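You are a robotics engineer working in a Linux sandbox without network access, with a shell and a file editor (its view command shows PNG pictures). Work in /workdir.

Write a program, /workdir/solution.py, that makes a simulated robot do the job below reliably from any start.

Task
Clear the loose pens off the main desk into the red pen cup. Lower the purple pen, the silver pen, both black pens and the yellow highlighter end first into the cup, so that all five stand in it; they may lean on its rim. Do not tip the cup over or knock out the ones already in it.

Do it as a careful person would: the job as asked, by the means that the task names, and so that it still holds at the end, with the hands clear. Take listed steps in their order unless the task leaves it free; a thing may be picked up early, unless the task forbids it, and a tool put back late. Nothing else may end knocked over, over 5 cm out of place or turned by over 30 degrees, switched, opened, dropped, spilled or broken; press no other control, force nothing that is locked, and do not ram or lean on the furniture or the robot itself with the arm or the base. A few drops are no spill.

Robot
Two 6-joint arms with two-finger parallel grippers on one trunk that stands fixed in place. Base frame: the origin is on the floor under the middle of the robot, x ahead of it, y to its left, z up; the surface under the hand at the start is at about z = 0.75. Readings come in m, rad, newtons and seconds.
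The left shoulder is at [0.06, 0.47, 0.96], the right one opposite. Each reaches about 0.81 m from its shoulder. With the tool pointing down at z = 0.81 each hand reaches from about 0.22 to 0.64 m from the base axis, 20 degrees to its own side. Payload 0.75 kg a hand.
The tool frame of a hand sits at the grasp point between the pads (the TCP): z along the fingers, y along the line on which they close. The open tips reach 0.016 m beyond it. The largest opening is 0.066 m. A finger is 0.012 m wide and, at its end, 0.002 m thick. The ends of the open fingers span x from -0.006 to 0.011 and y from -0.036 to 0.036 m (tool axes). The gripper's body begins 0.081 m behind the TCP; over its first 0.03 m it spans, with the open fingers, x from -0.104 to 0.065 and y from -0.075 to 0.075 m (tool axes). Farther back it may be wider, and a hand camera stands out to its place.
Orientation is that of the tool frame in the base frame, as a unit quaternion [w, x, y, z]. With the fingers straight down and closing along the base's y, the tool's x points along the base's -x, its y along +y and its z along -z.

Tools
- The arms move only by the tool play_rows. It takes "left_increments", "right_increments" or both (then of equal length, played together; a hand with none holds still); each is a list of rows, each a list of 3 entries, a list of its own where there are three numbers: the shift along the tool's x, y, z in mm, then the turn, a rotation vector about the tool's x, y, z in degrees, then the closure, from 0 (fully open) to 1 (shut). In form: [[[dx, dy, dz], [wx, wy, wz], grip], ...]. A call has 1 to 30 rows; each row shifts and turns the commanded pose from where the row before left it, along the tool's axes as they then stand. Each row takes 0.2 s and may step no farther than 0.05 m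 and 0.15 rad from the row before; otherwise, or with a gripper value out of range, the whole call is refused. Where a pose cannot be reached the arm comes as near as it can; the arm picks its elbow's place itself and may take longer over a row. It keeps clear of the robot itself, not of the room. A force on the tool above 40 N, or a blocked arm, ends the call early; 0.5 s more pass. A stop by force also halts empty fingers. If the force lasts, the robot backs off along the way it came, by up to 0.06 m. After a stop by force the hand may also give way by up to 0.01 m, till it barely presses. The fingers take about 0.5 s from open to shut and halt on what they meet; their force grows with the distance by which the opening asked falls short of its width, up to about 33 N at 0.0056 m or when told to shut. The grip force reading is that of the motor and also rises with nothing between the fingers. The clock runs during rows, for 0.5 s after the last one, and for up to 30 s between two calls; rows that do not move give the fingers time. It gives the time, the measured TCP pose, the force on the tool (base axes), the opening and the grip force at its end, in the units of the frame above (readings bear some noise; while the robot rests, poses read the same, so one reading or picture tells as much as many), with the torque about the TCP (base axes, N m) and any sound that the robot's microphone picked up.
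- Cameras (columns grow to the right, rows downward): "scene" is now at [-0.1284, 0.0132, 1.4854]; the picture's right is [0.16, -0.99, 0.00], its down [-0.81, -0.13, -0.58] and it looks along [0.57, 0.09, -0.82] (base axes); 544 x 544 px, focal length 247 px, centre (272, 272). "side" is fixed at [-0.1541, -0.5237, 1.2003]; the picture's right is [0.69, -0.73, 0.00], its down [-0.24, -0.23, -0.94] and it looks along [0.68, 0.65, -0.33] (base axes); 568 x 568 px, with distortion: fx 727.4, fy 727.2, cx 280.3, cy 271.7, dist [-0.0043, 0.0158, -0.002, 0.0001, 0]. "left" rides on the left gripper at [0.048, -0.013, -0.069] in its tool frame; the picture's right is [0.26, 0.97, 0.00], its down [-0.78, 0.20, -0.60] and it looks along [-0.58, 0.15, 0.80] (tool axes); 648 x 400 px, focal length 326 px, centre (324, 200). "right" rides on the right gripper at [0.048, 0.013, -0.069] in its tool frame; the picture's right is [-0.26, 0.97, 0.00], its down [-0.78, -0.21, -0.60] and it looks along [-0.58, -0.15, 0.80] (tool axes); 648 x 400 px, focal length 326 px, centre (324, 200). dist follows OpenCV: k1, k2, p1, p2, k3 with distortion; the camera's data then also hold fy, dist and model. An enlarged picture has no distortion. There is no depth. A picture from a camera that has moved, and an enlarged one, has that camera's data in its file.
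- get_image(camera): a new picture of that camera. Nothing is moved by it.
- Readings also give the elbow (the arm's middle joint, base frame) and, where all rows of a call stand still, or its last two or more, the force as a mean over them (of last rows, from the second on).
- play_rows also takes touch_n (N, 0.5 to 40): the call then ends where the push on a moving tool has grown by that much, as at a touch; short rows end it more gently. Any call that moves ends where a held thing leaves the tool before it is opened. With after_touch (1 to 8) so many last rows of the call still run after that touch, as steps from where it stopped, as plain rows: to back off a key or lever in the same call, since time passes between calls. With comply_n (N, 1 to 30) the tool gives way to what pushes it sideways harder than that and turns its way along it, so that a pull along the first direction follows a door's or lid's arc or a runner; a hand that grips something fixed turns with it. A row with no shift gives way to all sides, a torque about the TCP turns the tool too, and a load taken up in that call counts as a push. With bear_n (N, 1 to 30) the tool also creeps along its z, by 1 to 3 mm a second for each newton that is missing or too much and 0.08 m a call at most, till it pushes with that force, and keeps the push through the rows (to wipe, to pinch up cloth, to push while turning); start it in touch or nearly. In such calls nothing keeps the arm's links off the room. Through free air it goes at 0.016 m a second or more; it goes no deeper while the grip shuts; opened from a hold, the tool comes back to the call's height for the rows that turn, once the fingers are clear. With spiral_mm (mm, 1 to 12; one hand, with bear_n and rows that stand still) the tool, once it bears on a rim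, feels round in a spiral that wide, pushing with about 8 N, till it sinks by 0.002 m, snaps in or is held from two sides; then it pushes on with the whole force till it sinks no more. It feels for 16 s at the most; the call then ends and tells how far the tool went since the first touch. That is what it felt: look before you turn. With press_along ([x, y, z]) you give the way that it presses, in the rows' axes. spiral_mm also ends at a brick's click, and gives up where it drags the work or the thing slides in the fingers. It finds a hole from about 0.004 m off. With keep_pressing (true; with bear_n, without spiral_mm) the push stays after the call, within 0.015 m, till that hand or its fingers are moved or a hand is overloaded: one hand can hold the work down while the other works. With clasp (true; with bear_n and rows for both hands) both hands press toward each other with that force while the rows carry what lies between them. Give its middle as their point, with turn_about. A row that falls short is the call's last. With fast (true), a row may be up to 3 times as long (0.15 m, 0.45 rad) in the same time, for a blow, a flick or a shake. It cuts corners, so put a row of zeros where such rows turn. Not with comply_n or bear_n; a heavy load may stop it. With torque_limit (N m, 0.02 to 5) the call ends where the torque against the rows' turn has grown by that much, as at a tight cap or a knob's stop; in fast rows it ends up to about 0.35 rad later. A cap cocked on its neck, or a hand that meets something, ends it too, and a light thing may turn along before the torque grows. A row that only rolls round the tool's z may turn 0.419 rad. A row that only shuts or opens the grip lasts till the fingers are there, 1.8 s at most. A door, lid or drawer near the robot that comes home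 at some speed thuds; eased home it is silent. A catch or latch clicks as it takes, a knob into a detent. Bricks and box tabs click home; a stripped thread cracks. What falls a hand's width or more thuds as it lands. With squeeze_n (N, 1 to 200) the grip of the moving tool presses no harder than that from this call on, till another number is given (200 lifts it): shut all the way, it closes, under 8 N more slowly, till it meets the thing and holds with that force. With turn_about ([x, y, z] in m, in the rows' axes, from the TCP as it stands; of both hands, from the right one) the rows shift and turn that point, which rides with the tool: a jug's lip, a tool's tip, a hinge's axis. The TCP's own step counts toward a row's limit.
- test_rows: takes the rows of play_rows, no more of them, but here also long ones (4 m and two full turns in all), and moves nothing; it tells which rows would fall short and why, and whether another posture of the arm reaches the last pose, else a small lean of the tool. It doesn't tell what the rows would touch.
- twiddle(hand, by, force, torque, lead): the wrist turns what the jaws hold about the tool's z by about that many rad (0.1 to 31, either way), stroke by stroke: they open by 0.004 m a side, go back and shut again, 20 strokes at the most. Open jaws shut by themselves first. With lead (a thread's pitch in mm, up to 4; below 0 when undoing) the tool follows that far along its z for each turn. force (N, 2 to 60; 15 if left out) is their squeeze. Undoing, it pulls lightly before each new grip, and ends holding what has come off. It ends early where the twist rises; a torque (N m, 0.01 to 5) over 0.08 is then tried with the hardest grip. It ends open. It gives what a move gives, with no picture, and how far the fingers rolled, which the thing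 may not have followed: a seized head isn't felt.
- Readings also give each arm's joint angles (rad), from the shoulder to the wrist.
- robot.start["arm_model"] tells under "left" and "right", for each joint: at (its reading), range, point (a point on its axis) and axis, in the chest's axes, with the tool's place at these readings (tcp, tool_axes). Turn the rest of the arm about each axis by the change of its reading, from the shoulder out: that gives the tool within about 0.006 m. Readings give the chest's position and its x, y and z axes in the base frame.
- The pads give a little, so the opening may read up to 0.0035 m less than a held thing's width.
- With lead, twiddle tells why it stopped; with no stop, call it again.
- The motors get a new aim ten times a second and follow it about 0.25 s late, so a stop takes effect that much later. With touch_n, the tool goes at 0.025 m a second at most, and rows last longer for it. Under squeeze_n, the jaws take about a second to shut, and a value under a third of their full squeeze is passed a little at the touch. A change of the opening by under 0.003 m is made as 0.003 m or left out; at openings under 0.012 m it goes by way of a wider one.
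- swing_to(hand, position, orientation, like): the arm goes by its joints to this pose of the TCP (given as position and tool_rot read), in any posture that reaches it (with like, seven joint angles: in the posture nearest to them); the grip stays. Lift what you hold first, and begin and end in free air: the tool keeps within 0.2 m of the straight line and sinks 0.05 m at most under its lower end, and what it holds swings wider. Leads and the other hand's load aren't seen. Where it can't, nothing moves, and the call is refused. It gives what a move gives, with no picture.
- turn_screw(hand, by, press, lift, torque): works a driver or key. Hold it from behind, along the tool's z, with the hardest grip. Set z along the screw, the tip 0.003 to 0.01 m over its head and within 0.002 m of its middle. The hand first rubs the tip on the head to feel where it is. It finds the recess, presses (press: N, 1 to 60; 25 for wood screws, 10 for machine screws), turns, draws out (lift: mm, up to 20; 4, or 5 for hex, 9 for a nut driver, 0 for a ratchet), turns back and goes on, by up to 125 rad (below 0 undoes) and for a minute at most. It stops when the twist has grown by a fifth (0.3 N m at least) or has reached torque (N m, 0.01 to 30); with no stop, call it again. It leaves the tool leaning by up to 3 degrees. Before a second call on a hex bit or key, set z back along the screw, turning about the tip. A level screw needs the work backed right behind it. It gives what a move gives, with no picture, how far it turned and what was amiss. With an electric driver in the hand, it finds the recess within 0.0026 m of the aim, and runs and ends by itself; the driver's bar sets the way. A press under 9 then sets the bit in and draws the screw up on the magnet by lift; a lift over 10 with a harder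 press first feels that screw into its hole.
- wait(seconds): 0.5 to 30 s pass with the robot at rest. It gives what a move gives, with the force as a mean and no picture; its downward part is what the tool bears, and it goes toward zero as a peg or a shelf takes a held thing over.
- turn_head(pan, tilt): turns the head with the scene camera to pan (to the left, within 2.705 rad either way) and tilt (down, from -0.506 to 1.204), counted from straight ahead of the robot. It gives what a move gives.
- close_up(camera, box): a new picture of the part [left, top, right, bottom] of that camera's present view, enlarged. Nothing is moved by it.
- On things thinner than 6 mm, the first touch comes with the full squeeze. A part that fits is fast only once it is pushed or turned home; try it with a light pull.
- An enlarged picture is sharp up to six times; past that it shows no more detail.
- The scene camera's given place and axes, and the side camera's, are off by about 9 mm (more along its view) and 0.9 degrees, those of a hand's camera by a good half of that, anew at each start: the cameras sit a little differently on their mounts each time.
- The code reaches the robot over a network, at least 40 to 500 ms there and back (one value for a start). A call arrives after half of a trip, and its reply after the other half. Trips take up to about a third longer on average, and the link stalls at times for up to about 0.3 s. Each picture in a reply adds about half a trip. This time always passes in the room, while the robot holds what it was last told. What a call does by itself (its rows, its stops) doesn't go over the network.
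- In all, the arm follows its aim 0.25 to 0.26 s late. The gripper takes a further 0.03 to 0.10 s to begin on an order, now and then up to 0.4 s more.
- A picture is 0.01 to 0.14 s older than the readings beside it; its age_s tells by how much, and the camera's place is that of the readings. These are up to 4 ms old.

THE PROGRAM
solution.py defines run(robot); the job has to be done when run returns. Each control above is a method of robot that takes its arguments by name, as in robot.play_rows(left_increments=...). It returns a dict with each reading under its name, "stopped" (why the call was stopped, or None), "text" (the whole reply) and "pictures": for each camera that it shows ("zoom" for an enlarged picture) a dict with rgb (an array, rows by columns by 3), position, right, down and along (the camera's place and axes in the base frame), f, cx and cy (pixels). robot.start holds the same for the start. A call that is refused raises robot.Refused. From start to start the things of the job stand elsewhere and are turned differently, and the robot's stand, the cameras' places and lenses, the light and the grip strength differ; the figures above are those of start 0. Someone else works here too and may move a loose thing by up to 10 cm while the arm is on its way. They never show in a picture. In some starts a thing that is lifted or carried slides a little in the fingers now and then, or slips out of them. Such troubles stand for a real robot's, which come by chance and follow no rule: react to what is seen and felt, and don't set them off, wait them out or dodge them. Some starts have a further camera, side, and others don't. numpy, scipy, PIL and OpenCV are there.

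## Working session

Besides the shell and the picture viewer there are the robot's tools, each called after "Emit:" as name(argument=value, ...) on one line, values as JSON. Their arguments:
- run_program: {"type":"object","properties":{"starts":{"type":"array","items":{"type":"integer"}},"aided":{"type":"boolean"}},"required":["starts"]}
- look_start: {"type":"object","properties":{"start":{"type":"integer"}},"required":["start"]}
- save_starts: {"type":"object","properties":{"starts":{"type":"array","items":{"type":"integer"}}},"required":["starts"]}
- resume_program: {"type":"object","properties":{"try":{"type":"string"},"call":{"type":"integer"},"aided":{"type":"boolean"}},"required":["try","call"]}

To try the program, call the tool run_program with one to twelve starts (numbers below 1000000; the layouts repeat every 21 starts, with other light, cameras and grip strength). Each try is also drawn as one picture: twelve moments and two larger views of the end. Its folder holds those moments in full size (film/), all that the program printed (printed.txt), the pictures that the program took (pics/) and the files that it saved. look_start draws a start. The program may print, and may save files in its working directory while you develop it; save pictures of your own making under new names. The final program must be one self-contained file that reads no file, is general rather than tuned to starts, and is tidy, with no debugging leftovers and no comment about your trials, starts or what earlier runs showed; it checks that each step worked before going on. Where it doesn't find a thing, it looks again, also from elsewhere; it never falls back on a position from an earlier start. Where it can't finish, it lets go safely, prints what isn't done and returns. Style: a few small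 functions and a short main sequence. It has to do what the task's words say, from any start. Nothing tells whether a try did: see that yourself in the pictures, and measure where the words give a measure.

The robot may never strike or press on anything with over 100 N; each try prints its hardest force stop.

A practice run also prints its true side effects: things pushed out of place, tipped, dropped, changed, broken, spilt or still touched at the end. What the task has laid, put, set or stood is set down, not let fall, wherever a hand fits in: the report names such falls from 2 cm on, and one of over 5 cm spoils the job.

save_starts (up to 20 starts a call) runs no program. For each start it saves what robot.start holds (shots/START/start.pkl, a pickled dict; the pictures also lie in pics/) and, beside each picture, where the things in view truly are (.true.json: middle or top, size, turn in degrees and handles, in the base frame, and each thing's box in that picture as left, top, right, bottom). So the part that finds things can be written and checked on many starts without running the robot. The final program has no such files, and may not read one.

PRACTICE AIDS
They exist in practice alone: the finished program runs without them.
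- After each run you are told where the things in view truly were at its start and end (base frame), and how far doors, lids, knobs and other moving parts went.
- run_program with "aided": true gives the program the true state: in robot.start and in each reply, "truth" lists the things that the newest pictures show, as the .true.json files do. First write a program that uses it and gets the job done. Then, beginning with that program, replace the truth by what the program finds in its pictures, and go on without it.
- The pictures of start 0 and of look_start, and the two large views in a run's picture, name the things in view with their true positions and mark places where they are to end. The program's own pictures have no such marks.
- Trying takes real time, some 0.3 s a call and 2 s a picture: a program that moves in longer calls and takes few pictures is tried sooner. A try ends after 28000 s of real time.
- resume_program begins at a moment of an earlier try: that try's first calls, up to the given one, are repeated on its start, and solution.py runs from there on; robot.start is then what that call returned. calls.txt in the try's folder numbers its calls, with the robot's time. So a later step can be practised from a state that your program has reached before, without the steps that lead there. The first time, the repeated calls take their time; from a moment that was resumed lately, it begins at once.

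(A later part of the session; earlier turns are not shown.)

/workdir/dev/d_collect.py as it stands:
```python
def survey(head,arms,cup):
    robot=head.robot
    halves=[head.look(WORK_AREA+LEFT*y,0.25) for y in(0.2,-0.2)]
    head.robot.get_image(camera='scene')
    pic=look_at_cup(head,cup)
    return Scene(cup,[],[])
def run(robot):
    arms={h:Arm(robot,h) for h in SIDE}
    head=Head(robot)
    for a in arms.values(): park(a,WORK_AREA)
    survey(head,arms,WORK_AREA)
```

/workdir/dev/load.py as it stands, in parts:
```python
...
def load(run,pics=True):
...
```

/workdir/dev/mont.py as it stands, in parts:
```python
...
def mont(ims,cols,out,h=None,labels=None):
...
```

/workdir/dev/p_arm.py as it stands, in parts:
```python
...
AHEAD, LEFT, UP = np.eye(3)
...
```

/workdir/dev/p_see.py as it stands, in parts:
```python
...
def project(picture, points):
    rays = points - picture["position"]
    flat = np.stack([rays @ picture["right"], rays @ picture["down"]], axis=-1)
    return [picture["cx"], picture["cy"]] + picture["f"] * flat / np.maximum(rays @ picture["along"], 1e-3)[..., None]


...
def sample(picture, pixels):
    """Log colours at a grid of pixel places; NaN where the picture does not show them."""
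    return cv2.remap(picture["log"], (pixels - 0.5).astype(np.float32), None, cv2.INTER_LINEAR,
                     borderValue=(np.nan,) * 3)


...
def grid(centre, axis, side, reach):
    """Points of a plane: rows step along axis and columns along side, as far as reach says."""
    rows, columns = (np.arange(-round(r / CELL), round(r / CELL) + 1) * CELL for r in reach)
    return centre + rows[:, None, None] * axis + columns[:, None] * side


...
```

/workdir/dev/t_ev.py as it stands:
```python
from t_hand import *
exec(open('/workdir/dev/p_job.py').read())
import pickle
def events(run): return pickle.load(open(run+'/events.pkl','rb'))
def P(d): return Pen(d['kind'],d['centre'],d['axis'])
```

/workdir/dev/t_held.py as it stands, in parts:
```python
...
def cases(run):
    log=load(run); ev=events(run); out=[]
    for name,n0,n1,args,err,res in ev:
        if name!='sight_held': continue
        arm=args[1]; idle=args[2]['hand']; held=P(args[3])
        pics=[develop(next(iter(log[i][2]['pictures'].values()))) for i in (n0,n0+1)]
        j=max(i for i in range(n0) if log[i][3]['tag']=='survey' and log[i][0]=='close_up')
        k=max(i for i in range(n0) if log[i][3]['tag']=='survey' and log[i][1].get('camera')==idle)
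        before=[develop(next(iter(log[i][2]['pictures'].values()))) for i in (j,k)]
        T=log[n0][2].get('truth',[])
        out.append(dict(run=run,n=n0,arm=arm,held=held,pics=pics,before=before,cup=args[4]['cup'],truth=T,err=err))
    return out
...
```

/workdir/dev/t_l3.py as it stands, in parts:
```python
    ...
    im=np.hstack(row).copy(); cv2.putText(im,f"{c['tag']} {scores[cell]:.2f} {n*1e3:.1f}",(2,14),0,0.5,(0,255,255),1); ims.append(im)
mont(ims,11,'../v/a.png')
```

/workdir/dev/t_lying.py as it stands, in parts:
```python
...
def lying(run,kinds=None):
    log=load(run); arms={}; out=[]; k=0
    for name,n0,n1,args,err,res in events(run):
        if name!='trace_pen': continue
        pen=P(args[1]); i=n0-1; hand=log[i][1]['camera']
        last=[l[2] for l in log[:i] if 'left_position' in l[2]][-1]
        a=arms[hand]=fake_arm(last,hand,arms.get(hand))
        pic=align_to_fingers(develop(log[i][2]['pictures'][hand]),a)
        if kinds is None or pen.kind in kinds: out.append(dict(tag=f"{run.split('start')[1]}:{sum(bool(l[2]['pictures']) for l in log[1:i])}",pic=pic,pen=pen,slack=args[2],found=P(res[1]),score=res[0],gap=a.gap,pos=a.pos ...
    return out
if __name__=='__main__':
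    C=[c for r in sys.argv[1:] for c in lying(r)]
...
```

Emit:
run_program(starts=[42,43,44,45,46,47,48,49,50,51,52,53], aided=true)

```text
start 42: the program ran to its end; ended at 14 s after 8 calls; force stops 0; side effects: none; picture: runs/011_start42/film.png
truly, at the start (base frame, m): pen middle [0.49, 0.186, 0.755], turned -154.0 degrees; red pen cup top [0.543, 0.026, 0.753], turned 44.0 degrees; pen middle [0.45, 0.11, 0.755], turned 0.0 degrees; pen middle [0.478, -0.154, 0.755], turned -6.0 degrees; pen cup middle [0.543, 0.026, 0.795], turned 44.0 degrees; pen middle [0.435, -0.215, 0.755], turned 165.0 degrees; highlighter middle [0.392, -0.06, 0.757], turned 107.0 degrees; cable tray box middle [0.465, 0.398, 0.771], turned -91.0 degrees
truly, at the end (base frame, m): pen middle [0.49, 0.186, 0.755], turned -154.0 degrees; red pen cup top [0.543, 0.026, 0.753], turned 44.0 degrees; pen middle [0.45, 0.11, 0.755], turned 0.0 degrees; pen middle [0.478, -0.154, 0.755], turned -6.0 degrees; pen cup middle [0.543, 0.026, 0.795], turned 44.0 degrees; pen middle [0.435, -0.215, 0.755], turned 165.0 degrees; highlighter middle [0.392, -0.06, 0.757], turned 107.0 degrees; cable tray box middle [0.465, 0.398, 0.771], turned -91.0 degrees; monitor arm elbow middle [0.758, -0.485, 1.02], turned to 0.0 degrees (shut -30.0, open 20.0); cat figure middle [0.69, 0.445, 0.797], turned -90.0 degrees; desk bowl middle [0.69, 0.455, 0.785], turned -90.0 degrees
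truly, parts that move: monitor arm elbow turns from -30 (shut) to 20 (open) degrees: 0 at the start, 0 to 0 on the way, 0 at the end

start 43: the program ran to its end; ended at 12 s after 8 calls; force stops 0; side effects: none; picture: runs/011_start43/film.png
truly, at the start (base frame, m): pen middle [0.436, 0.142, 0.755], turned -171.0 degrees; red pen cup top [0.528, 0.015, 0.753], turned 149.0 degrees; pen middle [0.501, 0.103, 0.755], turned 2.0 degrees; pen middle [0.451, -0.141, 0.755], turned 178.0 degrees; pen cup middle [0.528, 0.015, 0.795], turned 149.0 degrees; pen middle [0.424, -0.219, 0.755], turned -171.0 degrees; highlighter middle [0.409, -0.061, 0.757], turned 34.0 degrees; cable tray box middle [0.465, 0.398, 0.771], turned -91.0 degrees
truly, at the end (base frame, m): pen middle [0.436, 0.142, 0.755], turned -171.0 degrees; red pen cup top [0.528, 0.015, 0.753], turned 149.0 degrees; pen middle [0.501, 0.103, 0.755], turned 2.0 degrees; pen middle [0.451, -0.141, 0.755], turned 178.0 degrees; pen cup middle [0.528, 0.015, 0.795], turned 149.0 degrees; pen middle [0.424, -0.219, 0.755], turned -171.0 degrees; highlighter middle [0.409, -0.061, 0.757], turned 34.0 degrees; cable tray box middle [0.465, 0.398, 0.771], turned -91.0 degrees; monitor arm elbow middle [0.758, -0.485, 1.02], turned to 0.0 degrees (shut -30.0, open 20.0); cat figure middle [0.69, 0.445, 0.797], turned -90.0 degrees; desk bowl middle [0.69, 0.455, 0.785], turned -90.0 degrees
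truly, parts that move: monitor arm elbow turns from -30 (shut) to 20 (open) degrees: 0 at the start, 0 to 0 on the way, 0 at the end

start 44: the program ran to its end; ended at 12 s after 8 calls; force stops 0; side effects: none; picture: runs/011_start44/film.png
truly, at the start (base frame, m): pen middle [0.642, 0.196, 0.755], turned -4.0 degrees; red pen cup top [0.544, 0.029, 0.753], turned -50.0 degrees; pen middle [0.476, 0.125, 0.755], turned 4.0 degrees; pen middle [0.615, -0.175, 0.755], turned -174.0 degrees; pen cup middle [0.544, 0.029, 0.795], turned -50.0 degrees; pen middle [0.603, -0.223, 0.755], turned -7.0 degrees; highlighter middle [0.57, -0.08, 0.757], turned -143.0 degrees; cable tray box middle [0.515, 0.398, 0.771], turned -91.0 degrees
truly, at the end (base frame, m): pen middle [0.642, 0.196, 0.755], turned -4.0 degrees; red pen cup top [0.544, 0.029, 0.753], turned -50.0 degrees; pen middle [0.476, 0.125, 0.755], turned 4.0 degrees; pen middle [0.615, -0.175, 0.755], turned -174.0 degrees; pen cup middle [0.544, 0.029, 0.795], turned -50.0 degrees; pen middle [0.603, -0.223, 0.755], turned -7.0 degrees; highlighter middle [0.57, -0.08, 0.757], turned -143.0 degrees; cable tray box middle [0.515, 0.398, 0.771], turned -91.0 degrees

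start 45: the program ran to its end; ended at 12 s after 8 calls; force stops 0; side effects: none; picture: runs/011_start45/film.png
truly, at the start (base frame, m): pen middle [0.487, 0.202, 0.755], turned 164.0 degrees; red pen cup top [0.466, 0.036, 0.753], turned -11.0 degrees; pen middle [0.481, 0.112, 0.755], turned -177.0 degrees; pen middle [0.478, -0.147, 0.755], turned 151.0 degrees; pen cup middle [0.466, 0.036, 0.795], turned -11.0 degrees; pen middle [0.475, -0.233, 0.755], turned -174.0 degrees; highlighter middle [0.48, -0.071, 0.757], turned -11.0 degrees; cable tray box middle [0.465, 0.398, 0.771], turned -91.0 degrees
truly, at the end (base frame, m): pen middle [0.487, 0.202, 0.755], turned 164.0 degrees; red pen cup top [0.466, 0.036, 0.753], turned -11.0 degrees; pen middle [0.481, 0.112, 0.755], turned -177.0 degrees; pen middle [0.478, -0.147, 0.755], turned 151.0 degrees; pen cup middle [0.466, 0.036, 0.795], turned -11.0 degrees; pen middle [0.475, -0.233, 0.755], turned -174.0 degrees; highlighter middle [0.48, -0.071, 0.757], turned -11.0 degrees; cable tray box middle [0.465, 0.398, 0.771], turned -91.0 degrees; monitor arm elbow middle [0.758, -0.485, 1.02], turned to 0.0 degrees (shut -30.0, open 20.0); cat figure middle [0.69, 0.445, 0.797], turned -90.0 degrees; desk bowl middle [0.69, 0.455, 0.785], turned -90.0 degrees
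truly, parts that move: monitor arm elbow turns from -30 (shut) to 20 (open) degrees: 0 at the start, 0 to 0 on the way, 0 at the end

start 46: the program ran to its end; ended at 13 s after 8 calls; force stops 0; side effects: none; picture: runs/011_start46/film.png
truly, at the start (base frame, m): pen middle [0.518, 0.114, 0.755], turned 108.0 degrees; red pen cup top [0.446, -0.021, 0.753], turned -150.0 degrees; pen middle [0.411, 0.078, 0.755], turned -154.0 degrees; pen middle [0.424, -0.195, 0.755], turned -9.0 degrees; pen cup middle [0.446, -0.021, 0.795], turned -150.0 degrees; pen middle [0.395, -0.258, 0.755], turned -161.0 degrees; highlighter middle [0.382, -0.123, 0.757], turned 21.0 degrees; cable tray box middle [0.415, 0.348, 0.771], turned -91.0 degrees; monitor lead middle [0.665, -0.207, 0.782]
truly, at the end (base frame, m): pen middle [0.518, 0.114, 0.755], turned 108.0 degrees; red pen cup top [0.446, -0.021, 0.753], turned -150.0 degrees; pen middle [0.411, 0.078, 0.755], turned -154.0 degrees; pen middle [0.424, -0.195, 0.755], turned -9.0 degrees; pen cup middle [0.446, -0.021, 0.795], turned -150.0 degrees; pen middle [0.395, -0.258, 0.755], turned -161.0 degrees; highlighter middle [0.382, -0.123, 0.757], turned 21.0 degrees; cable tray box middle [0.415, 0.348, 0.771], turned -91.0 degrees; cat figure middle [0.64, 0.395, 0.797], turned -90.0 degrees; desk bowl middle [0.64, 0.405, 0.785], turned -90.0 degrees; monitor arm elbow middle [0.708, -0.535, 1.02], turned to 0.0 degrees (shut -30.0, open 20.0); monitor lead middle [0.665, -0.207, 0.782]; desk monitor middle [0.817, -0.368, 1.023], turned to 0.0 degrees (shut -25.0, open 25.0)
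truly, parts that move: monitor arm elbow turns from -30 (shut) to 20 (open) degrees: 0 at the start, 0 to 0 on the way, 0 at the end; desk monitor turns from -25 (shut) to 25 (open) degrees: 0 at the start, 0 to 0 on the way, 0 at the end

start 47: the program ran to its end; ended at 12 s after 8 calls; force stops 0; side effects: none; picture: runs/011_start47/film.png
truly, at the start (base frame, m): pen middle [0.434, 0.141, 0.755], turned 9.0 degrees; red pen cup top [0.53, -0.002, 0.753], turned 179.0 degrees; pen middle [0.411, 0.061, 0.755], turned 3.0 degrees; pen middle [0.428, -0.237, 0.755], turned 7.0 degrees; pen cup middle [0.53, -0.002, 0.795], turned 179.0 degrees; pen middle [0.41, -0.27, 0.755], turned 0.0 degrees; highlighter middle [0.447, -0.14, 0.757], turned 89.0 degrees; cable tray box middle [0.415, 0.348, 0.771], turned -91.0 degrees
truly, at the end (base frame, m): pen middle [0.434, 0.141, 0.755], turned 9.0 degrees; red pen cup top [0.53, -0.002, 0.753], turned 179.0 degrees; pen middle [0.411, 0.061, 0.755], turned 3.0 degrees; pen middle [0.428, -0.237, 0.755], turned 7.0 degrees; pen cup middle [0.53, -0.002, 0.795], turned 179.0 degrees; pen middle [0.41, -0.27, 0.755], turned 0.0 degrees; highlighter middle [0.447, -0.14, 0.757], turned 89.0 degrees; cable tray box middle [0.415, 0.348, 0.771], turned -91.0 degrees; cat figure middle [0.64, 0.395, 0.797], turned -90.0 degrees; desk bowl middle [0.64, 0.405, 0.785], turned -90.0 degrees; monitor arm elbow middle [0.708, -0.535, 1.02], turned to 0.0 degrees (shut -30.0, open 20.0); monitor lead middle [0.665, -0.207, 0.782]; desk monitor middle [0.817, -0.369, 1.023], turned to 0.0 degrees (shut -25.0, open 25.0)
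truly, parts that move: monitor arm elbow turns from -30 (shut) to 20 (open) degrees: 0 at the start, 0 to 0 on the way, 0 at the end; desk monitor turns from -25 (shut) to 25 (open) degrees: 0 at the start, 0 to 0 on the way, 0 at the end

start 48: the program ran to its end; ended at 14 s after 8 calls; force stops 0; side effects: none; picture: runs/011_start48/film.png
truly, at the start (base frame, m): pen middle [0.548, 0.132, 0.755], turned 156.0 degrees; red pen cup top [0.552, -0.032, 0.753], turned 71.0 degrees; pen middle [0.464, 0.056, 0.755], turned 15.0 degrees; pen middle [0.443, -0.18, 0.755], turned -160.0 degrees; pen cup middle [0.552, -0.032, 0.795], turned 71.0 degrees; pen middle [0.422, -0.278, 0.755], turned 144.0 degrees; highlighter middle [0.45, -0.12, 0.757], turned 0.0 degrees; cable tray box middle [0.465, 0.348, 0.771], turned -91.0 degrees
truly, at the end (base frame, m): pen middle [0.548, 0.132, 0.755], turned 156.0 degrees; red pen cup top [0.552, -0.032, 0.753], turned 71.0 degrees; pen middle [0.464, 0.056, 0.755], turned 15.0 degrees; pen middle [0.443, -0.18, 0.755], turned -160.0 degrees; pen cup middle [0.552, -0.032, 0.795], turned 71.0 degrees; pen middle [0.422, -0.278, 0.755], turned 144.0 degrees; highlighter middle [0.45, -0.12, 0.757], turned 0.0 degrees; cable tray box middle [0.465, 0.348, 0.771], turned -91.0 degrees; cat figure middle [0.69, 0.395, 0.797], turned -90.0 degrees; desk bowl middle [0.69, 0.405, 0.785], turned -90.0 degrees; monitor arm elbow middle [0.758, -0.535, 1.02], turned to 0.0 degrees (shut -30.0, open 20.0); monitor lead middle [0.715, -0.207, 0.782]
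truly, parts that move: monitor arm elbow turns from -30 (shut) to 20 (open) degrees: 0 at the start, 0 to 0 on the way, 0 at the end

start 49: the program ran to its end; ended at 15 s after 8 calls; force stops 0; side effects: none; picture: runs/011_start49/film.png
truly, at the start (base frame, m): pen middle [0.401, 0.139, 0.755], turned 173.0 degrees; red pen cup top [0.412, -0.024, 0.753], turned -74.0 degrees; pen middle [0.462, 0.104, 0.755], turned 2.0 degrees; pen middle [0.519, -0.167, 0.755], turned -116.0 degrees; pen cup middle [0.412, -0.024, 0.795], turned -74.0 degrees; pen middle [0.419, -0.315, 0.755], turned 101.0 degrees; highlighter middle [0.392, -0.137, 0.757], turned 44.0 degrees; monitor lead middle [0.665, -0.207, 0.782]; cable tray box middle [0.415, 0.348, 0.771], turned -91.0 degrees
truly, at the end (base frame, m): pen middle [0.401, 0.139, 0.755], turned 173.0 degrees; red pen cup top [0.412, -0.024, 0.753], turned -74.0 degrees; pen middle [0.462, 0.104, 0.755], turned 2.0 degrees; pen middle [0.519, -0.167, 0.755], turned -116.0 degrees; pen cup middle [0.412, -0.024, 0.795], turned -74.0 degrees; pen middle [0.419, -0.315, 0.755], turned 101.0 degrees; highlighter middle [0.392, -0.137, 0.757], turned 44.0 degrees; cable tray box middle [0.415, 0.348, 0.771], turned -91.0 degrees; cat figure middle [0.64, 0.395, 0.797], turned -90.0 degrees; desk bowl middle [0.64, 0.405, 0.785], turned -90.0 degrees; monitor arm elbow middle [0.708, -0.535, 1.02], turned to 0.0 degrees (shut -30.0, open 20.0); monitor lead middle [0.665, -0.207, 0.782]; desk monitor middle [0.817, -0.368, 1.023], turned to 0.0 degrees (shut -25.0, open 25.0)
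truly, parts that move: monitor arm elbow turns from -30 (shut) to 20 (open) degrees: 0 at the start, 0 to 0 on the way, 0 at the end; desk monitor turns from -25 (shut) to 25 (open) degrees: 0 at the start, 0 to 0 on the way, 0 at the end

start 50: the program ran to its end; ended at 11 s after 8 calls; force stops 0; side effects: none; picture: runs/011_start50/film.png
truly, at the start (base frame, m): pen middle [0.568, 0.177, 0.755], turned 7.0 degrees; red pen cup top [0.496, 0.038, 0.753], turned 48.0 degrees; pen middle [0.409, 0.095, 0.755], turned -86.0 degrees; pen middle [0.4, -0.124, 0.755], turned -78.0 degrees; pen cup middle [0.496, 0.038, 0.795], turned 48.0 degrees; pen middle [0.568, -0.191, 0.755], turned -11.0 degrees; highlighter middle [0.503, -0.065, 0.757], turned 25.0 degrees
truly, at the end (base frame, m): pen middle [0.568, 0.177, 0.755], turned 7.0 degrees; red pen cup top [0.496, 0.038, 0.753], turned 48.0 degrees; pen middle [0.409, 0.095, 0.755], turned -86.0 degrees; pen middle [0.4, -0.124, 0.755], turned -78.0 degrees; pen cup middle [0.496, 0.038, 0.795], turned 48.0 degrees; pen middle [0.568, -0.191, 0.755], turned -11.0 degrees; highlighter middle [0.503, -0.065, 0.757], turned 25.0 degrees; cable tray box middle [0.465, 0.398, 0.771], turned -91.0 degrees; monitor arm elbow middle [0.758, -0.485, 1.02], turned to 0.0 degrees (shut -30.0, open 20.0); cat figure middle [0.69, 0.445, 0.797], turned -90.0 degrees; desk bowl middle [0.69, 0.455, 0.785], turned -90.0 degrees
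truly, parts that move: monitor arm elbow turns from -30 (shut) to 20 (open) degrees: 0 at the start, 0 to 0 on the way, 0 at the end

start 51: the program ran to its end; ended at 12 s after 8 calls; force stops 0; side effects: none; picture: runs/011_start51/film.png
truly, at the start (base frame, m): pen middle [0.551, 0.173, 0.755], turned 165.0 degrees; red pen cup top [0.487, 0.025, 0.753], turned -20.0 degrees; pen middle [0.422, 0.1, 0.755], turned -172.0 degrees; pen middle [0.425, -0.154, 0.755], turned 5.0 degrees; pen cup middle [0.487, 0.025, 0.795], turned -20.0 degrees; pen middle [0.482, -0.212, 0.755], turned -18.0 degrees; highlighter middle [0.472, -0.093, 0.757], turned -152.0 degrees
truly, at the end (base frame, m): pen middle [0.551, 0.173, 0.755], turned 165.0 degrees; red pen cup top [0.487, 0.025, 0.753], turned -20.0 degrees; pen middle [0.422, 0.1, 0.755], turned -172.0 degrees; pen middle [0.425, -0.154, 0.755], turned 5.0 degrees; pen cup middle [0.487, 0.025, 0.795], turned -20.0 degrees; pen middle [0.482, -0.212, 0.755], turned -18.0 degrees; highlighter middle [0.472, -0.093, 0.757], turned -152.0 degrees; cable tray box middle [0.465, 0.398, 0.771], turned -91.0 degrees; monitor arm elbow middle [0.758, -0.485, 1.02], turned to 0.0 degrees (shut -30.0, open 20.0); cat figure middle [0.69, 0.445, 0.797], turned -90.0 degrees; desk bowl middle [0.69, 0.455, 0.785], turned -90.0 degrees
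truly, parts that move: monitor arm elbow turns from -30 (shut) to 20 (open) degrees: 0 at the start, 0 to 0 on the way, 0 at the end

start 52: the program ran to its end; ended at 13 s after 8 calls; force stops 0; side effects: none; picture: runs/011_start52/film.png
truly, at the start (base frame, m): pen middle [0.556, 0.133, 0.755], turned 138.0 degrees; red pen cup top [0.483, -0.017, 0.753], turned -40.0 degrees; pen middle [0.393, 0.003, 0.755], turned -98.0 degrees; pen middle [0.46, -0.2, 0.755], turned 0.0 degrees; pen cup middle [0.483, -0.017, 0.795], turned -40.0 degrees; pen middle [0.444, -0.268, 0.755], turned 8.0 degrees; highlighter middle [0.449, -0.169, 0.757], turned 5.0 degrees; cable tray box middle [0.465, 0.348, 0.771], turned -91.0 degrees
truly, at the end (base frame, m): pen middle [0.556, 0.133, 0.755], turned 138.0 degrees; red pen cup top [0.483, -0.017, 0.753], turned -40.0 degrees; pen middle [0.393, 0.003, 0.755], turned -98.0 degrees; pen middle [0.46, -0.2, 0.755], turned 0.0 degrees; pen cup middle [0.483, -0.017, 0.795], turned -40.0 degrees; pen middle [0.444, -0.268, 0.755], turned 8.0 degrees; highlighter middle [0.449, -0.169, 0.757], turned 5.0 degrees; cable tray box middle [0.465, 0.348, 0.771], turned -91.0 degrees; cat figure middle [0.69, 0.395, 0.797], turned -90.0 degrees; desk bowl middle [0.69, 0.405, 0.785], turned -90.0 degrees; monitor arm elbow middle [0.758, -0.535, 1.02], turned to 0.0 degrees (shut -30.0, open 20.0); monitor lead middle [0.715, -0.207, 0.782]
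truly, parts that move: monitor arm elbow turns from -30 (shut) to 20 (open) degrees: 0 at the start, 0 to 0 on the way, 0 at the end

start 53: the program ran to its end; ended at 11 s after 8 calls; force stops 0; side effects: none; picture: runs/011_start53/film.png
truly, at the start (base frame, m): pen middle [0.541, 0.111, 0.755], turned 62.0 degrees; red pen cup top [0.434, -0.019, 0.753], turned -158.0 degrees; pen middle [0.382, 0.065, 0.755], turned -2.0 degrees; pen middle [0.4, -0.226, 0.755], turned 14.0 degrees; pen cup middle [0.434, -0.019, 0.795], turned -158.0 degrees; pen middle [0.41, -0.27, 0.755], turned 0.0 degrees; highlighter middle [0.494, -0.132, 0.757], turned -41.0 degrees; cable tray box middle [0.415, 0.348, 0.771], turned -91.0 degrees; monitor lead middle [0.665, -0.207, 0.782]
truly, at the end (base frame, m): pen middle [0.541, 0.111, 0.755], turned 62.0 degrees; red pen cup top [0.434, -0.019, 0.753], turned -158.0 degrees; pen middle [0.382, 0.065, 0.755], turned -2.0 degrees; pen middle [0.4, -0.226, 0.755], turned 14.0 degrees; pen cup middle [0.434, -0.019, 0.795], turned -158.0 degrees; pen middle [0.41, -0.27, 0.755], turned 0.0 degrees; highlighter middle [0.494, -0.132, 0.757], turned -41.0 degrees; cable tray box middle [0.415, 0.348, 0.771], turned -91.0 degrees; cat figure middle [0.64, 0.395, 0.797], turned -90.0 degrees; desk bowl middle [0.64, 0.405, 0.785], turned -90.0 degrees; monitor arm elbow middle [0.708, -0.535, 1.02], turned to 0.0 degrees (shut -30.0, open 20.0); monitor lead middle [0.665, -0.207, 0.782]; desk monitor middle [0.817, -0.368, 1.023], turned to 0.0 degrees (shut -25.0, open 25.0)
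truly, parts that move: monitor arm elbow turns from -30 (shut) to 20 (open) degrees: 0 at the start, 0 to 0 on the way, 0 at the end; desk monitor turns from -25 (shut) to 25 (open) degrees: 0 at the start, 0 to 0 on the way, 0 at the end
```

Emit:
run_program(starts=[54,55,56,57,58,59,60,61,62], aided=true)

```text
start 54: the program ran to its end; ended at 12 s after 8 calls; force stops 0; side effects: none; picture: runs/012_start54/film.png
truly, at the start (base frame, m): pen middle [0.495, 0.191, 0.755], turned 25.0 degrees; red pen cup top [0.577, 0.018, 0.753], turned 65.0 degrees; pen middle [0.562, 0.111, 0.755], turned -167.0 degrees; pen middle [0.426, -0.136, 0.755], turned 179.0 degrees; pen cup middle [0.577, 0.018, 0.795], turned 65.0 degrees; pen middle [0.485, -0.232, 0.755], turned -31.0 degrees; highlighter middle [0.549, -0.083, 0.757], turned -179.0 degrees; monitor lead middle [0.715, -0.157, 0.782]
truly, at the end (base frame, m): pen middle [0.495, 0.191, 0.755], turned 25.0 degrees; red pen cup top [0.577, 0.018, 0.753], turned 65.0 degrees; pen middle [0.562, 0.111, 0.755], turned -167.0 degrees; pen middle [0.426, -0.136, 0.755], turned 179.0 degrees; pen cup middle [0.577, 0.018, 0.795], turned 65.0 degrees; pen middle [0.485, -0.232, 0.755], turned -31.0 degrees; highlighter middle [0.549, -0.083, 0.757], turned -179.0 degrees; cable tray box middle [0.465, 0.398, 0.771], turned -91.0 degrees; monitor arm elbow middle [0.758, -0.485, 1.02], turned to 0.0 degrees (shut -30.0, open 20.0); cat figure middle [0.69, 0.445, 0.797], turned -90.0 degrees; desk bowl middle [0.69, 0.455, 0.785], turned -90.0 degrees
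truly, parts that move: monitor arm elbow turns from -30 (shut) to 20 (open) degrees: 0 at the start, 0 to 0 on the way, 0 at the end

start 55: the program ran to its end; ended at 12 s after 8 calls; force stops 0; side effects: none; picture: runs/012_start55/film.png
truly, at the start (base frame, m): pen middle [0.456, 0.136, 0.755], turned -11.0 degrees; red pen cup top [0.489, -0.022, 0.753], turned -42.0 degrees; pen middle [0.451, 0.064, 0.755], turned -8.0 degrees; pen middle [0.366, -0.19, 0.755], turned -150.0 degrees; pen cup middle [0.489, -0.022, 0.795], turned -42.0 degrees; pen middle [0.41, -0.27, 0.755], turned 0.0 degrees; highlighter middle [0.462, -0.121, 0.757], turned -1.0 degrees; cable tray box middle [0.415, 0.348, 0.771], turned -91.0 degrees; monitor lead middle [0.665, -0.207, 0.782]
truly, at the end (base frame, m): pen middle [0.456, 0.136, 0.755], turned -11.0 degrees; red pen cup top [0.489, -0.022, 0.753], turned -42.0 degrees; pen middle [0.451, 0.064, 0.755], turned -8.0 degrees; pen middle [0.366, -0.19, 0.755], turned -150.0 degrees; pen cup middle [0.489, -0.022, 0.795], turned -42.0 degrees; pen middle [0.41, -0.27, 0.755], turned 0.0 degrees; highlighter middle [0.462, -0.121, 0.757], turned -1.0 degrees; cable tray box middle [0.415, 0.348, 0.771], turned -91.0 degrees; cat figure middle [0.64, 0.395, 0.797], turned -90.0 degrees; desk bowl middle [0.64, 0.405, 0.785], turned -90.0 degrees; monitor arm elbow middle [0.708, -0.535, 1.02], turned to 0.0 degrees (shut -30.0, open 20.0); monitor lead middle [0.665, -0.207, 0.782]; desk monitor middle [0.817, -0.369, 1.023], turned to 0.0 degrees (shut -25.0, open 25.0)
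truly, parts that move: monitor arm elbow turns from -30 (shut) to 20 (open) degrees: 0 at the start, 0 to 0 on the way, 0 at the end; desk monitor turns from -25 (shut) to 25 (open) degrees: 0 at the start, 0 to 0 on the way, 0 at the end

start 56: the program ran to its end; ended at 12 s after 8 calls; force stops 0; side effects: none; picture: runs/012_start56/film.png
truly, at the start (base frame, m): pen middle [0.448, 0.15, 0.755], turned -176.0 degrees; red pen cup top [0.557, 0.042, 0.753], turned 106.0 degrees; pen middle [0.454, 0.117, 0.755], turned -2.0 degrees; pen middle [0.443, -0.172, 0.755], turned -7.0 degrees; pen cup middle [0.557, 0.042, 0.795], turned 106.0 degrees; pen middle [0.423, -0.211, 0.755], turned -175.0 degrees; highlighter middle [0.419, -0.122, 0.757], turned -3.0 degrees; cable tray box middle [0.465, 0.398, 0.771], turned -91.0 degrees
truly, at the end (base frame, m): pen middle [0.448, 0.15, 0.755], turned -176.0 degrees; red pen cup top [0.557, 0.042, 0.753], turned 106.0 degrees; pen middle [0.454, 0.117, 0.755], turned -2.0 degrees; pen middle [0.443, -0.172, 0.755], turned -7.0 degrees; pen cup middle [0.557, 0.042, 0.795], turned 106.0 degrees; pen middle [0.423, -0.211, 0.755], turned -175.0 degrees; highlighter middle [0.419, -0.122, 0.757], turned -3.0 degrees; cable tray box middle [0.465, 0.398, 0.771], turned -91.0 degrees; monitor arm elbow middle [0.758, -0.485, 1.02], turned to 0.0 degrees (shut -30.0, open 20.0); cat figure middle [0.69, 0.445, 0.797], turned -90.0 degrees; desk bowl middle [0.69, 0.455, 0.785], turned -90.0 degrees
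truly, parts that move: monitor arm elbow turns from -30 (shut) to 20 (open) degrees: 0 at the start, 0 to 0 on the way, 0 at the end

start 57: the program ran to its end; ended at 13 s after 8 calls; force stops 0; side effects: none; picture: runs/012_start57/film.png
truly, at the start (base frame, m): pen middle [0.51, 0.173, 0.755], turned -151.0 degrees; red pen cup top [0.472, 0.037, 0.753], turned -29.0 degrees; pen middle [0.45, 0.11, 0.755], turned 0.0 degrees; pen middle [0.535, -0.151, 0.755], turned -5.0 degrees; pen cup middle [0.472, 0.037, 0.795], turned -29.0 degrees; pen middle [0.468, -0.229, 0.755], turned -14.0 degrees; highlighter middle [0.462, -0.087, 0.757], turned 3.0 degrees; cable tray box middle [0.465, 0.398, 0.771], turned -91.0 degrees
truly, at the end (base frame, m): pen middle [0.51, 0.173, 0.755], turned -151.0 degrees; red pen cup top [0.472, 0.037, 0.753], turned -29.0 degrees; pen middle [0.45, 0.11, 0.755], turned 0.0 degrees; pen middle [0.535, -0.151, 0.755], turned -5.0 degrees; pen cup middle [0.472, 0.037, 0.795], turned -29.0 degrees; pen middle [0.468, -0.229, 0.755], turned -14.0 degrees; highlighter middle [0.462, -0.087, 0.757], turned 3.0 degrees; cable tray box middle [0.465, 0.398, 0.771], turned -91.0 degrees; monitor arm elbow middle [0.758, -0.485, 1.02], turned to 0.0 degrees (shut -30.0, open 20.0); cat figure middle [0.69, 0.445, 0.797], turned -90.0 degrees; desk bowl middle [0.69, 0.455, 0.785], turned -90.0 degrees
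truly, parts that move: monitor arm elbow turns from -30 (shut) to 20 (open) degrees: 0 at the start, 0 to 0 on the way, 0 at the end

start 58: the program ran to its end; ended at 13 s after 8 calls; force stops 0; side effects: none; picture: runs/012_start58/film.png
truly, at the start (base frame, m): pen middle [0.478, 0.18, 0.755], turned -172.0 degrees; red pen cup top [0.47, 0.064, 0.753], turned -106.0 degrees; pen middle [0.529, 0.134, 0.755], turned -175.0 degrees; pen middle [0.421, -0.137, 0.755], turned -9.0 degrees; pen cup middle [0.47, 0.064, 0.795], turned -106.0 degrees; pen middle [0.482, -0.214, 0.755], turned -169.0 degrees; highlighter middle [0.472, -0.047, 0.757], turned -6.0 degrees; cable tray box middle [0.465, 0.398, 0.771], turned -91.0 degrees
truly, at the end (base frame, m): pen middle [0.478, 0.18, 0.755], turned -172.0 degrees; red pen cup top [0.47, 0.064, 0.753], turned -106.0 degrees; pen middle [0.529, 0.134, 0.755], turned -175.0 degrees; pen middle [0.421, -0.137, 0.755], turned -9.0 degrees; pen cup middle [0.47, 0.064, 0.795], turned -106.0 degrees; pen middle [0.482, -0.214, 0.755], turned -169.0 degrees; highlighter middle [0.472, -0.047, 0.757], turned -6.0 degrees; cable tray box middle [0.465, 0.398, 0.771], turned -91.0 degrees; monitor arm elbow middle [0.758, -0.485, 1.02], turned to 0.0 degrees (shut -30.0, open 20.0); cat figure middle [0.69, 0.445, 0.797], turned -90.0 degrees; desk bowl middle [0.69, 0.455, 0.785], turned -90.0 degrees
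truly, parts that move: monitor arm elbow turns from -30 (shut) to 20 (open) degrees: 0 at the start, 0 to 0 on the way, 0 at the end

start 59: the program ran to its end; ended at 13 s after 8 calls; force stops 0; side effects: none; picture: runs/012_start59/film.png
truly, at the start (base frame, m): pen middle [0.41, 0.13, 0.755], turned 0.0 degrees; red pen cup top [0.525, -0.024, 0.753], turned 124.0 degrees; pen middle [0.46, 0.088, 0.755], turned -9.0 degrees; pen middle [0.402, -0.202, 0.755], turned -176.0 degrees; pen cup middle [0.525, -0.024, 0.795], turned 124.0 degrees; pen middle [0.38, -0.25, 0.755], turned -15.0 degrees; highlighter middle [0.353, -0.097, 0.757], turned 65.0 degrees; cable tray box middle [0.415, 0.348, 0.771], turned -91.0 degrees
truly, at the end (base frame, m): pen middle [0.41, 0.13, 0.755], turned 0.0 degrees; red pen cup top [0.525, -0.024, 0.753], turned 124.0 degrees; pen middle [0.46, 0.088, 0.755], turned -9.0 degrees; pen middle [0.402, -0.202, 0.755], turned -176.0 degrees; pen cup middle [0.525, -0.024, 0.795], turned 124.0 degrees; pen middle [0.38, -0.25, 0.755], turned -15.0 degrees; highlighter middle [0.353, -0.097, 0.757], turned 65.0 degrees; cable tray box middle [0.415, 0.348, 0.771], turned -91.0 degrees; cat figure middle [0.64, 0.395, 0.797], turned -90.0 degrees; monitor arm elbow middle [0.708, -0.535, 1.02], turned to 0.0 degrees (shut -30.0, open 20.0); desk bowl middle [0.64, 0.405, 0.785], turned -90.0 degrees; monitor lead middle [0.665, -0.207, 0.782]; desk monitor middle [0.817, -0.368, 1.023], turned to 0.0 degrees (shut -25.0, open 25.0)
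truly, parts that move: monitor arm elbow turns from -30 (shut) to 20 (open) degrees: 0 at the start, 0 to 0 on the way, 0 at the end; desk monitor turns from -25 (shut) to 25 (open) degrees: 0 at the start, 0 to 0 on the way, 0 at the end

start 60: the program ran to its end; ended at 10 s after 8 calls; force stops 0; side effects: none; picture: runs/012_start60/film.png
truly, at the start (base frame, m): pen middle [0.535, 0.132, 0.755], turned -45.0 degrees; red pen cup top [0.513, -0.007, 0.753], turned -157.0 degrees; pen middle [0.5, 0.06, 0.755], turned 0.0 degrees; pen middle [0.51, -0.2, 0.755], turned 0.0 degrees; pen cup middle [0.513, -0.007, 0.795], turned -157.0 degrees; pen middle [0.55, -0.242, 0.755], turned -179.0 degrees; highlighter middle [0.487, -0.126, 0.757], turned 120.0 degrees; cable tray box middle [0.515, 0.348, 0.771], turned -91.0 degrees
truly, at the end (base frame, m): pen middle [0.535, 0.132, 0.755], turned -45.0 degrees; red pen cup top [0.513, -0.007, 0.753], turned -157.0 degrees; pen middle [0.5, 0.06, 0.755], turned 0.0 degrees; pen middle [0.51, -0.2, 0.755], turned 0.0 degrees; pen cup middle [0.513, -0.007, 0.795], turned -157.0 degrees; pen middle [0.55, -0.242, 0.755], turned -179.0 degrees; highlighter middle [0.487, -0.126, 0.757], turned 120.0 degrees; cable tray box middle [0.515, 0.348, 0.771], turned -91.0 degrees; cat figure middle [0.74, 0.395, 0.797], turned -90.0 degrees

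start 61: the program ran to its end; ended at 12 s after 8 calls; force stops 0; side effects: none; picture: runs/012_start61/film.png
truly, at the start (base frame, m): pen middle [0.562, 0.242, 0.755], turned 91.0 degrees; red pen cup top [0.568, 0.041, 0.753], turned -165.0 degrees; pen middle [0.427, 0.105, 0.755], turned -132.0 degrees; pen middle [0.441, -0.159, 0.755], turned 147.0 degrees; pen cup middle [0.568, 0.041, 0.795], turned -165.0 degrees; pen middle [0.445, -0.225, 0.755], turned 2.0 degrees; highlighter middle [0.496, -0.072, 0.757], turned 170.0 degrees; cable tray box middle [0.465, 0.398, 0.771], turned -91.0 degrees
truly, at the end (base frame, m): pen middle [0.562, 0.242, 0.755], turned 91.0 degrees; red pen cup top [0.568, 0.041, 0.753], turned -165.0 degrees; pen middle [0.427, 0.105, 0.755], turned -132.0 degrees; pen middle [0.441, -0.159, 0.755], turned 147.0 degrees; pen cup middle [0.568, 0.041, 0.795], turned -165.0 degrees; pen middle [0.445, -0.225, 0.755], turned 2.0 degrees; highlighter middle [0.496, -0.072, 0.757], turned 170.0 degrees; cable tray box middle [0.465, 0.398, 0.771], turned -91.0 degrees; monitor arm elbow middle [0.758, -0.485, 1.02], turned to 0.0 degrees (shut -30.0, open 20.0); cat figure middle [0.69, 0.445, 0.797], turned -90.0 degrees; desk bowl middle [0.69, 0.455, 0.785], turned -90.0 degrees
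truly, parts that move: monitor arm elbow turns from -30 (shut) to 20 (open) degrees: 0 at the start, 0 to 0 on the way, 0 at the end

start 62: the program ran to its end; ended at 14 s after 8 calls; force stops 0; side effects: none; picture: runs/012_start62/film.png
truly, at the start (base frame, m): pen middle [0.384, 0.108, 0.755], turned -16.0 degrees; red pen cup top [0.423, -0.039, 0.753], turned -139.0 degrees; pen middle [0.399, 0.055, 0.755], turned 175.0 degrees; pen middle [0.385, -0.204, 0.755], turned -176.0 degrees; pen cup middle [0.423, -0.039, 0.795], turned -139.0 degrees; pen middle [0.509, -0.301, 0.755], turned 151.0 degrees; highlighter middle [0.487, -0.143, 0.757], turned 174.0 degrees; monitor lead middle [0.665, -0.207, 0.782]; cable tray box middle [0.415, 0.348, 0.771], turned -91.0 degrees; desk monitor middle [0.817, -0.369, 1.023], turned to 0.0 degrees (shut -25.0, open 25.0); keyboard middle [0.755, -0.305, 0.761], turned 90.0 degrees
truly, at the end (base frame, m): pen middle [0.384, 0.108, 0.755], turned -16.0 degrees; red pen cup top [0.423, -0.039, 0.753], turned -139.0 degrees; pen middle [0.399, 0.055, 0.755], turned 175.0 degrees; pen middle [0.385, -0.204, 0.755], turned -176.0 degrees; pen cup middle [0.423, -0.039, 0.795], turned -139.0 degrees; pen middle [0.509, -0.301, 0.755], turned 151.0 degrees; highlighter middle [0.487, -0.143, 0.757], turned 174.0 degrees; cable tray box middle [0.415, 0.348, 0.771], turned -91.0 degrees; cat figure middle [0.64, 0.395, 0.797], turned -90.0 degrees; desk bowl middle [0.64, 0.405, 0.785], turned -90.0 degrees; monitor arm elbow middle [0.708, -0.535, 1.02], turned to 0.0 degrees (shut -30.0, open 20.0); monitor lead middle [0.665, -0.207, 0.782]; desk monitor middle [0.817, -0.369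, 1.023], turned to 0.0 degrees (shut -25.0, open 25.0)
truly, parts that move: desk monitor turns from -25 (shut) to 25 (open) degrees: 0 at the start, 0 to 0 on the way, 0 at the end; monitor arm elbow turns from -30 (shut) to 20 (open) degrees: 0 at the start, 0 to 0 on the way, 0 at the end
```

```bash
cd /workdir/dev; cat > t_surv.py <<'E'
from t_ev import *
def surveys(run):
    log=load(run,False); out=[]
    idx=[i for i,l in enumerate(log) if l[0]=='close_up' and l[3]['tag']=='survey']
    for i in idx:
        if i+1 in idx and log[i+2][0]=='get_image':
            pics=[]
            for k in(0,1,3):
                p=next(iter(log[i+k][2]['pictures'].values())); p['rgb']=cv2.imread(p['file'])[:,:,::-1].copy(); pics.append(p)
            out.append(dict(tag=run.split('/')[-1].replace('start','')+f':{i}',halves=pics[:2],cup=pics[2],truth=log[i+2][2]['truth']))
    return out
def desk_map(halves,cell=0.001):
    pts=grid(np.array([0.52,-0.03,0.755]),-AHEAD,-LEFT,(0.25,0.43))
    a,b=[sample(p,project(p,pts)) for p in map(develop,halves)]
    d=np.nanmedian(a-b,axis=(0,1)); return pts,np.where(((pts[...,1:2]>-0.03)&np.isfinite(a))|np.isnan(b),a,b+d),d
if __name__=='__main__':
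    S=[s for r in sorted(glob.glob('../runs/011*')+glob.glob('../runs/012*'))+sorted(glob.glob('../runs/009*')+glob.glob('../runs/010*')) for s in surveys(r)]
    print(len(S)); pickle.dump(S,open('/tmp/surv.pkl','wb'))
    ims=[]
    for s in S[:21]:
        pts,c,d=desk_map(s['halves']); a=np.nan_to_num(np.exp(c[...,::-1])-12); a=a*140/np.nanmedian(np.exp(c)-12); ims.append(np.uint8(a.clip(0,255))); print(d.round(2),end=' ')
    mont(ims,4,'../v/a.png',290,[s['tag'] for s in S])
E
python3 t_surv.py
```

```text
96
[-0.06 -0.06 -0.06] [-0.09 -0.09 -0.08] [-0.05 -0.05 -0.05] [-0.08 -0.08 -0.08] [-0.07 -0.07 -0.07] [-0.08 -0.08 -0.08] [-0.06 -0.06 -0.06] [-0.09 -0.09 -0.09] [-0.08 -0.08 -0.08] [-0.07 -0.07 -0.07] [-0.06 -0.06 -0.06] [-0.09 -0.09 -0.09] [-0.08 -0.08 -0.08] [-0.06 -0.06 -0.06] [-0.06 -0.06 -0.06] [-0.07 -0.07 -0.07] [-0.07 -0.07 -0.07] [-0.07 -0.07 -0.07] [-0.04 -0.04 -0.04] [-0.07 -0.07 -0.07] [-0.09 -0.09 -0.09] 
```

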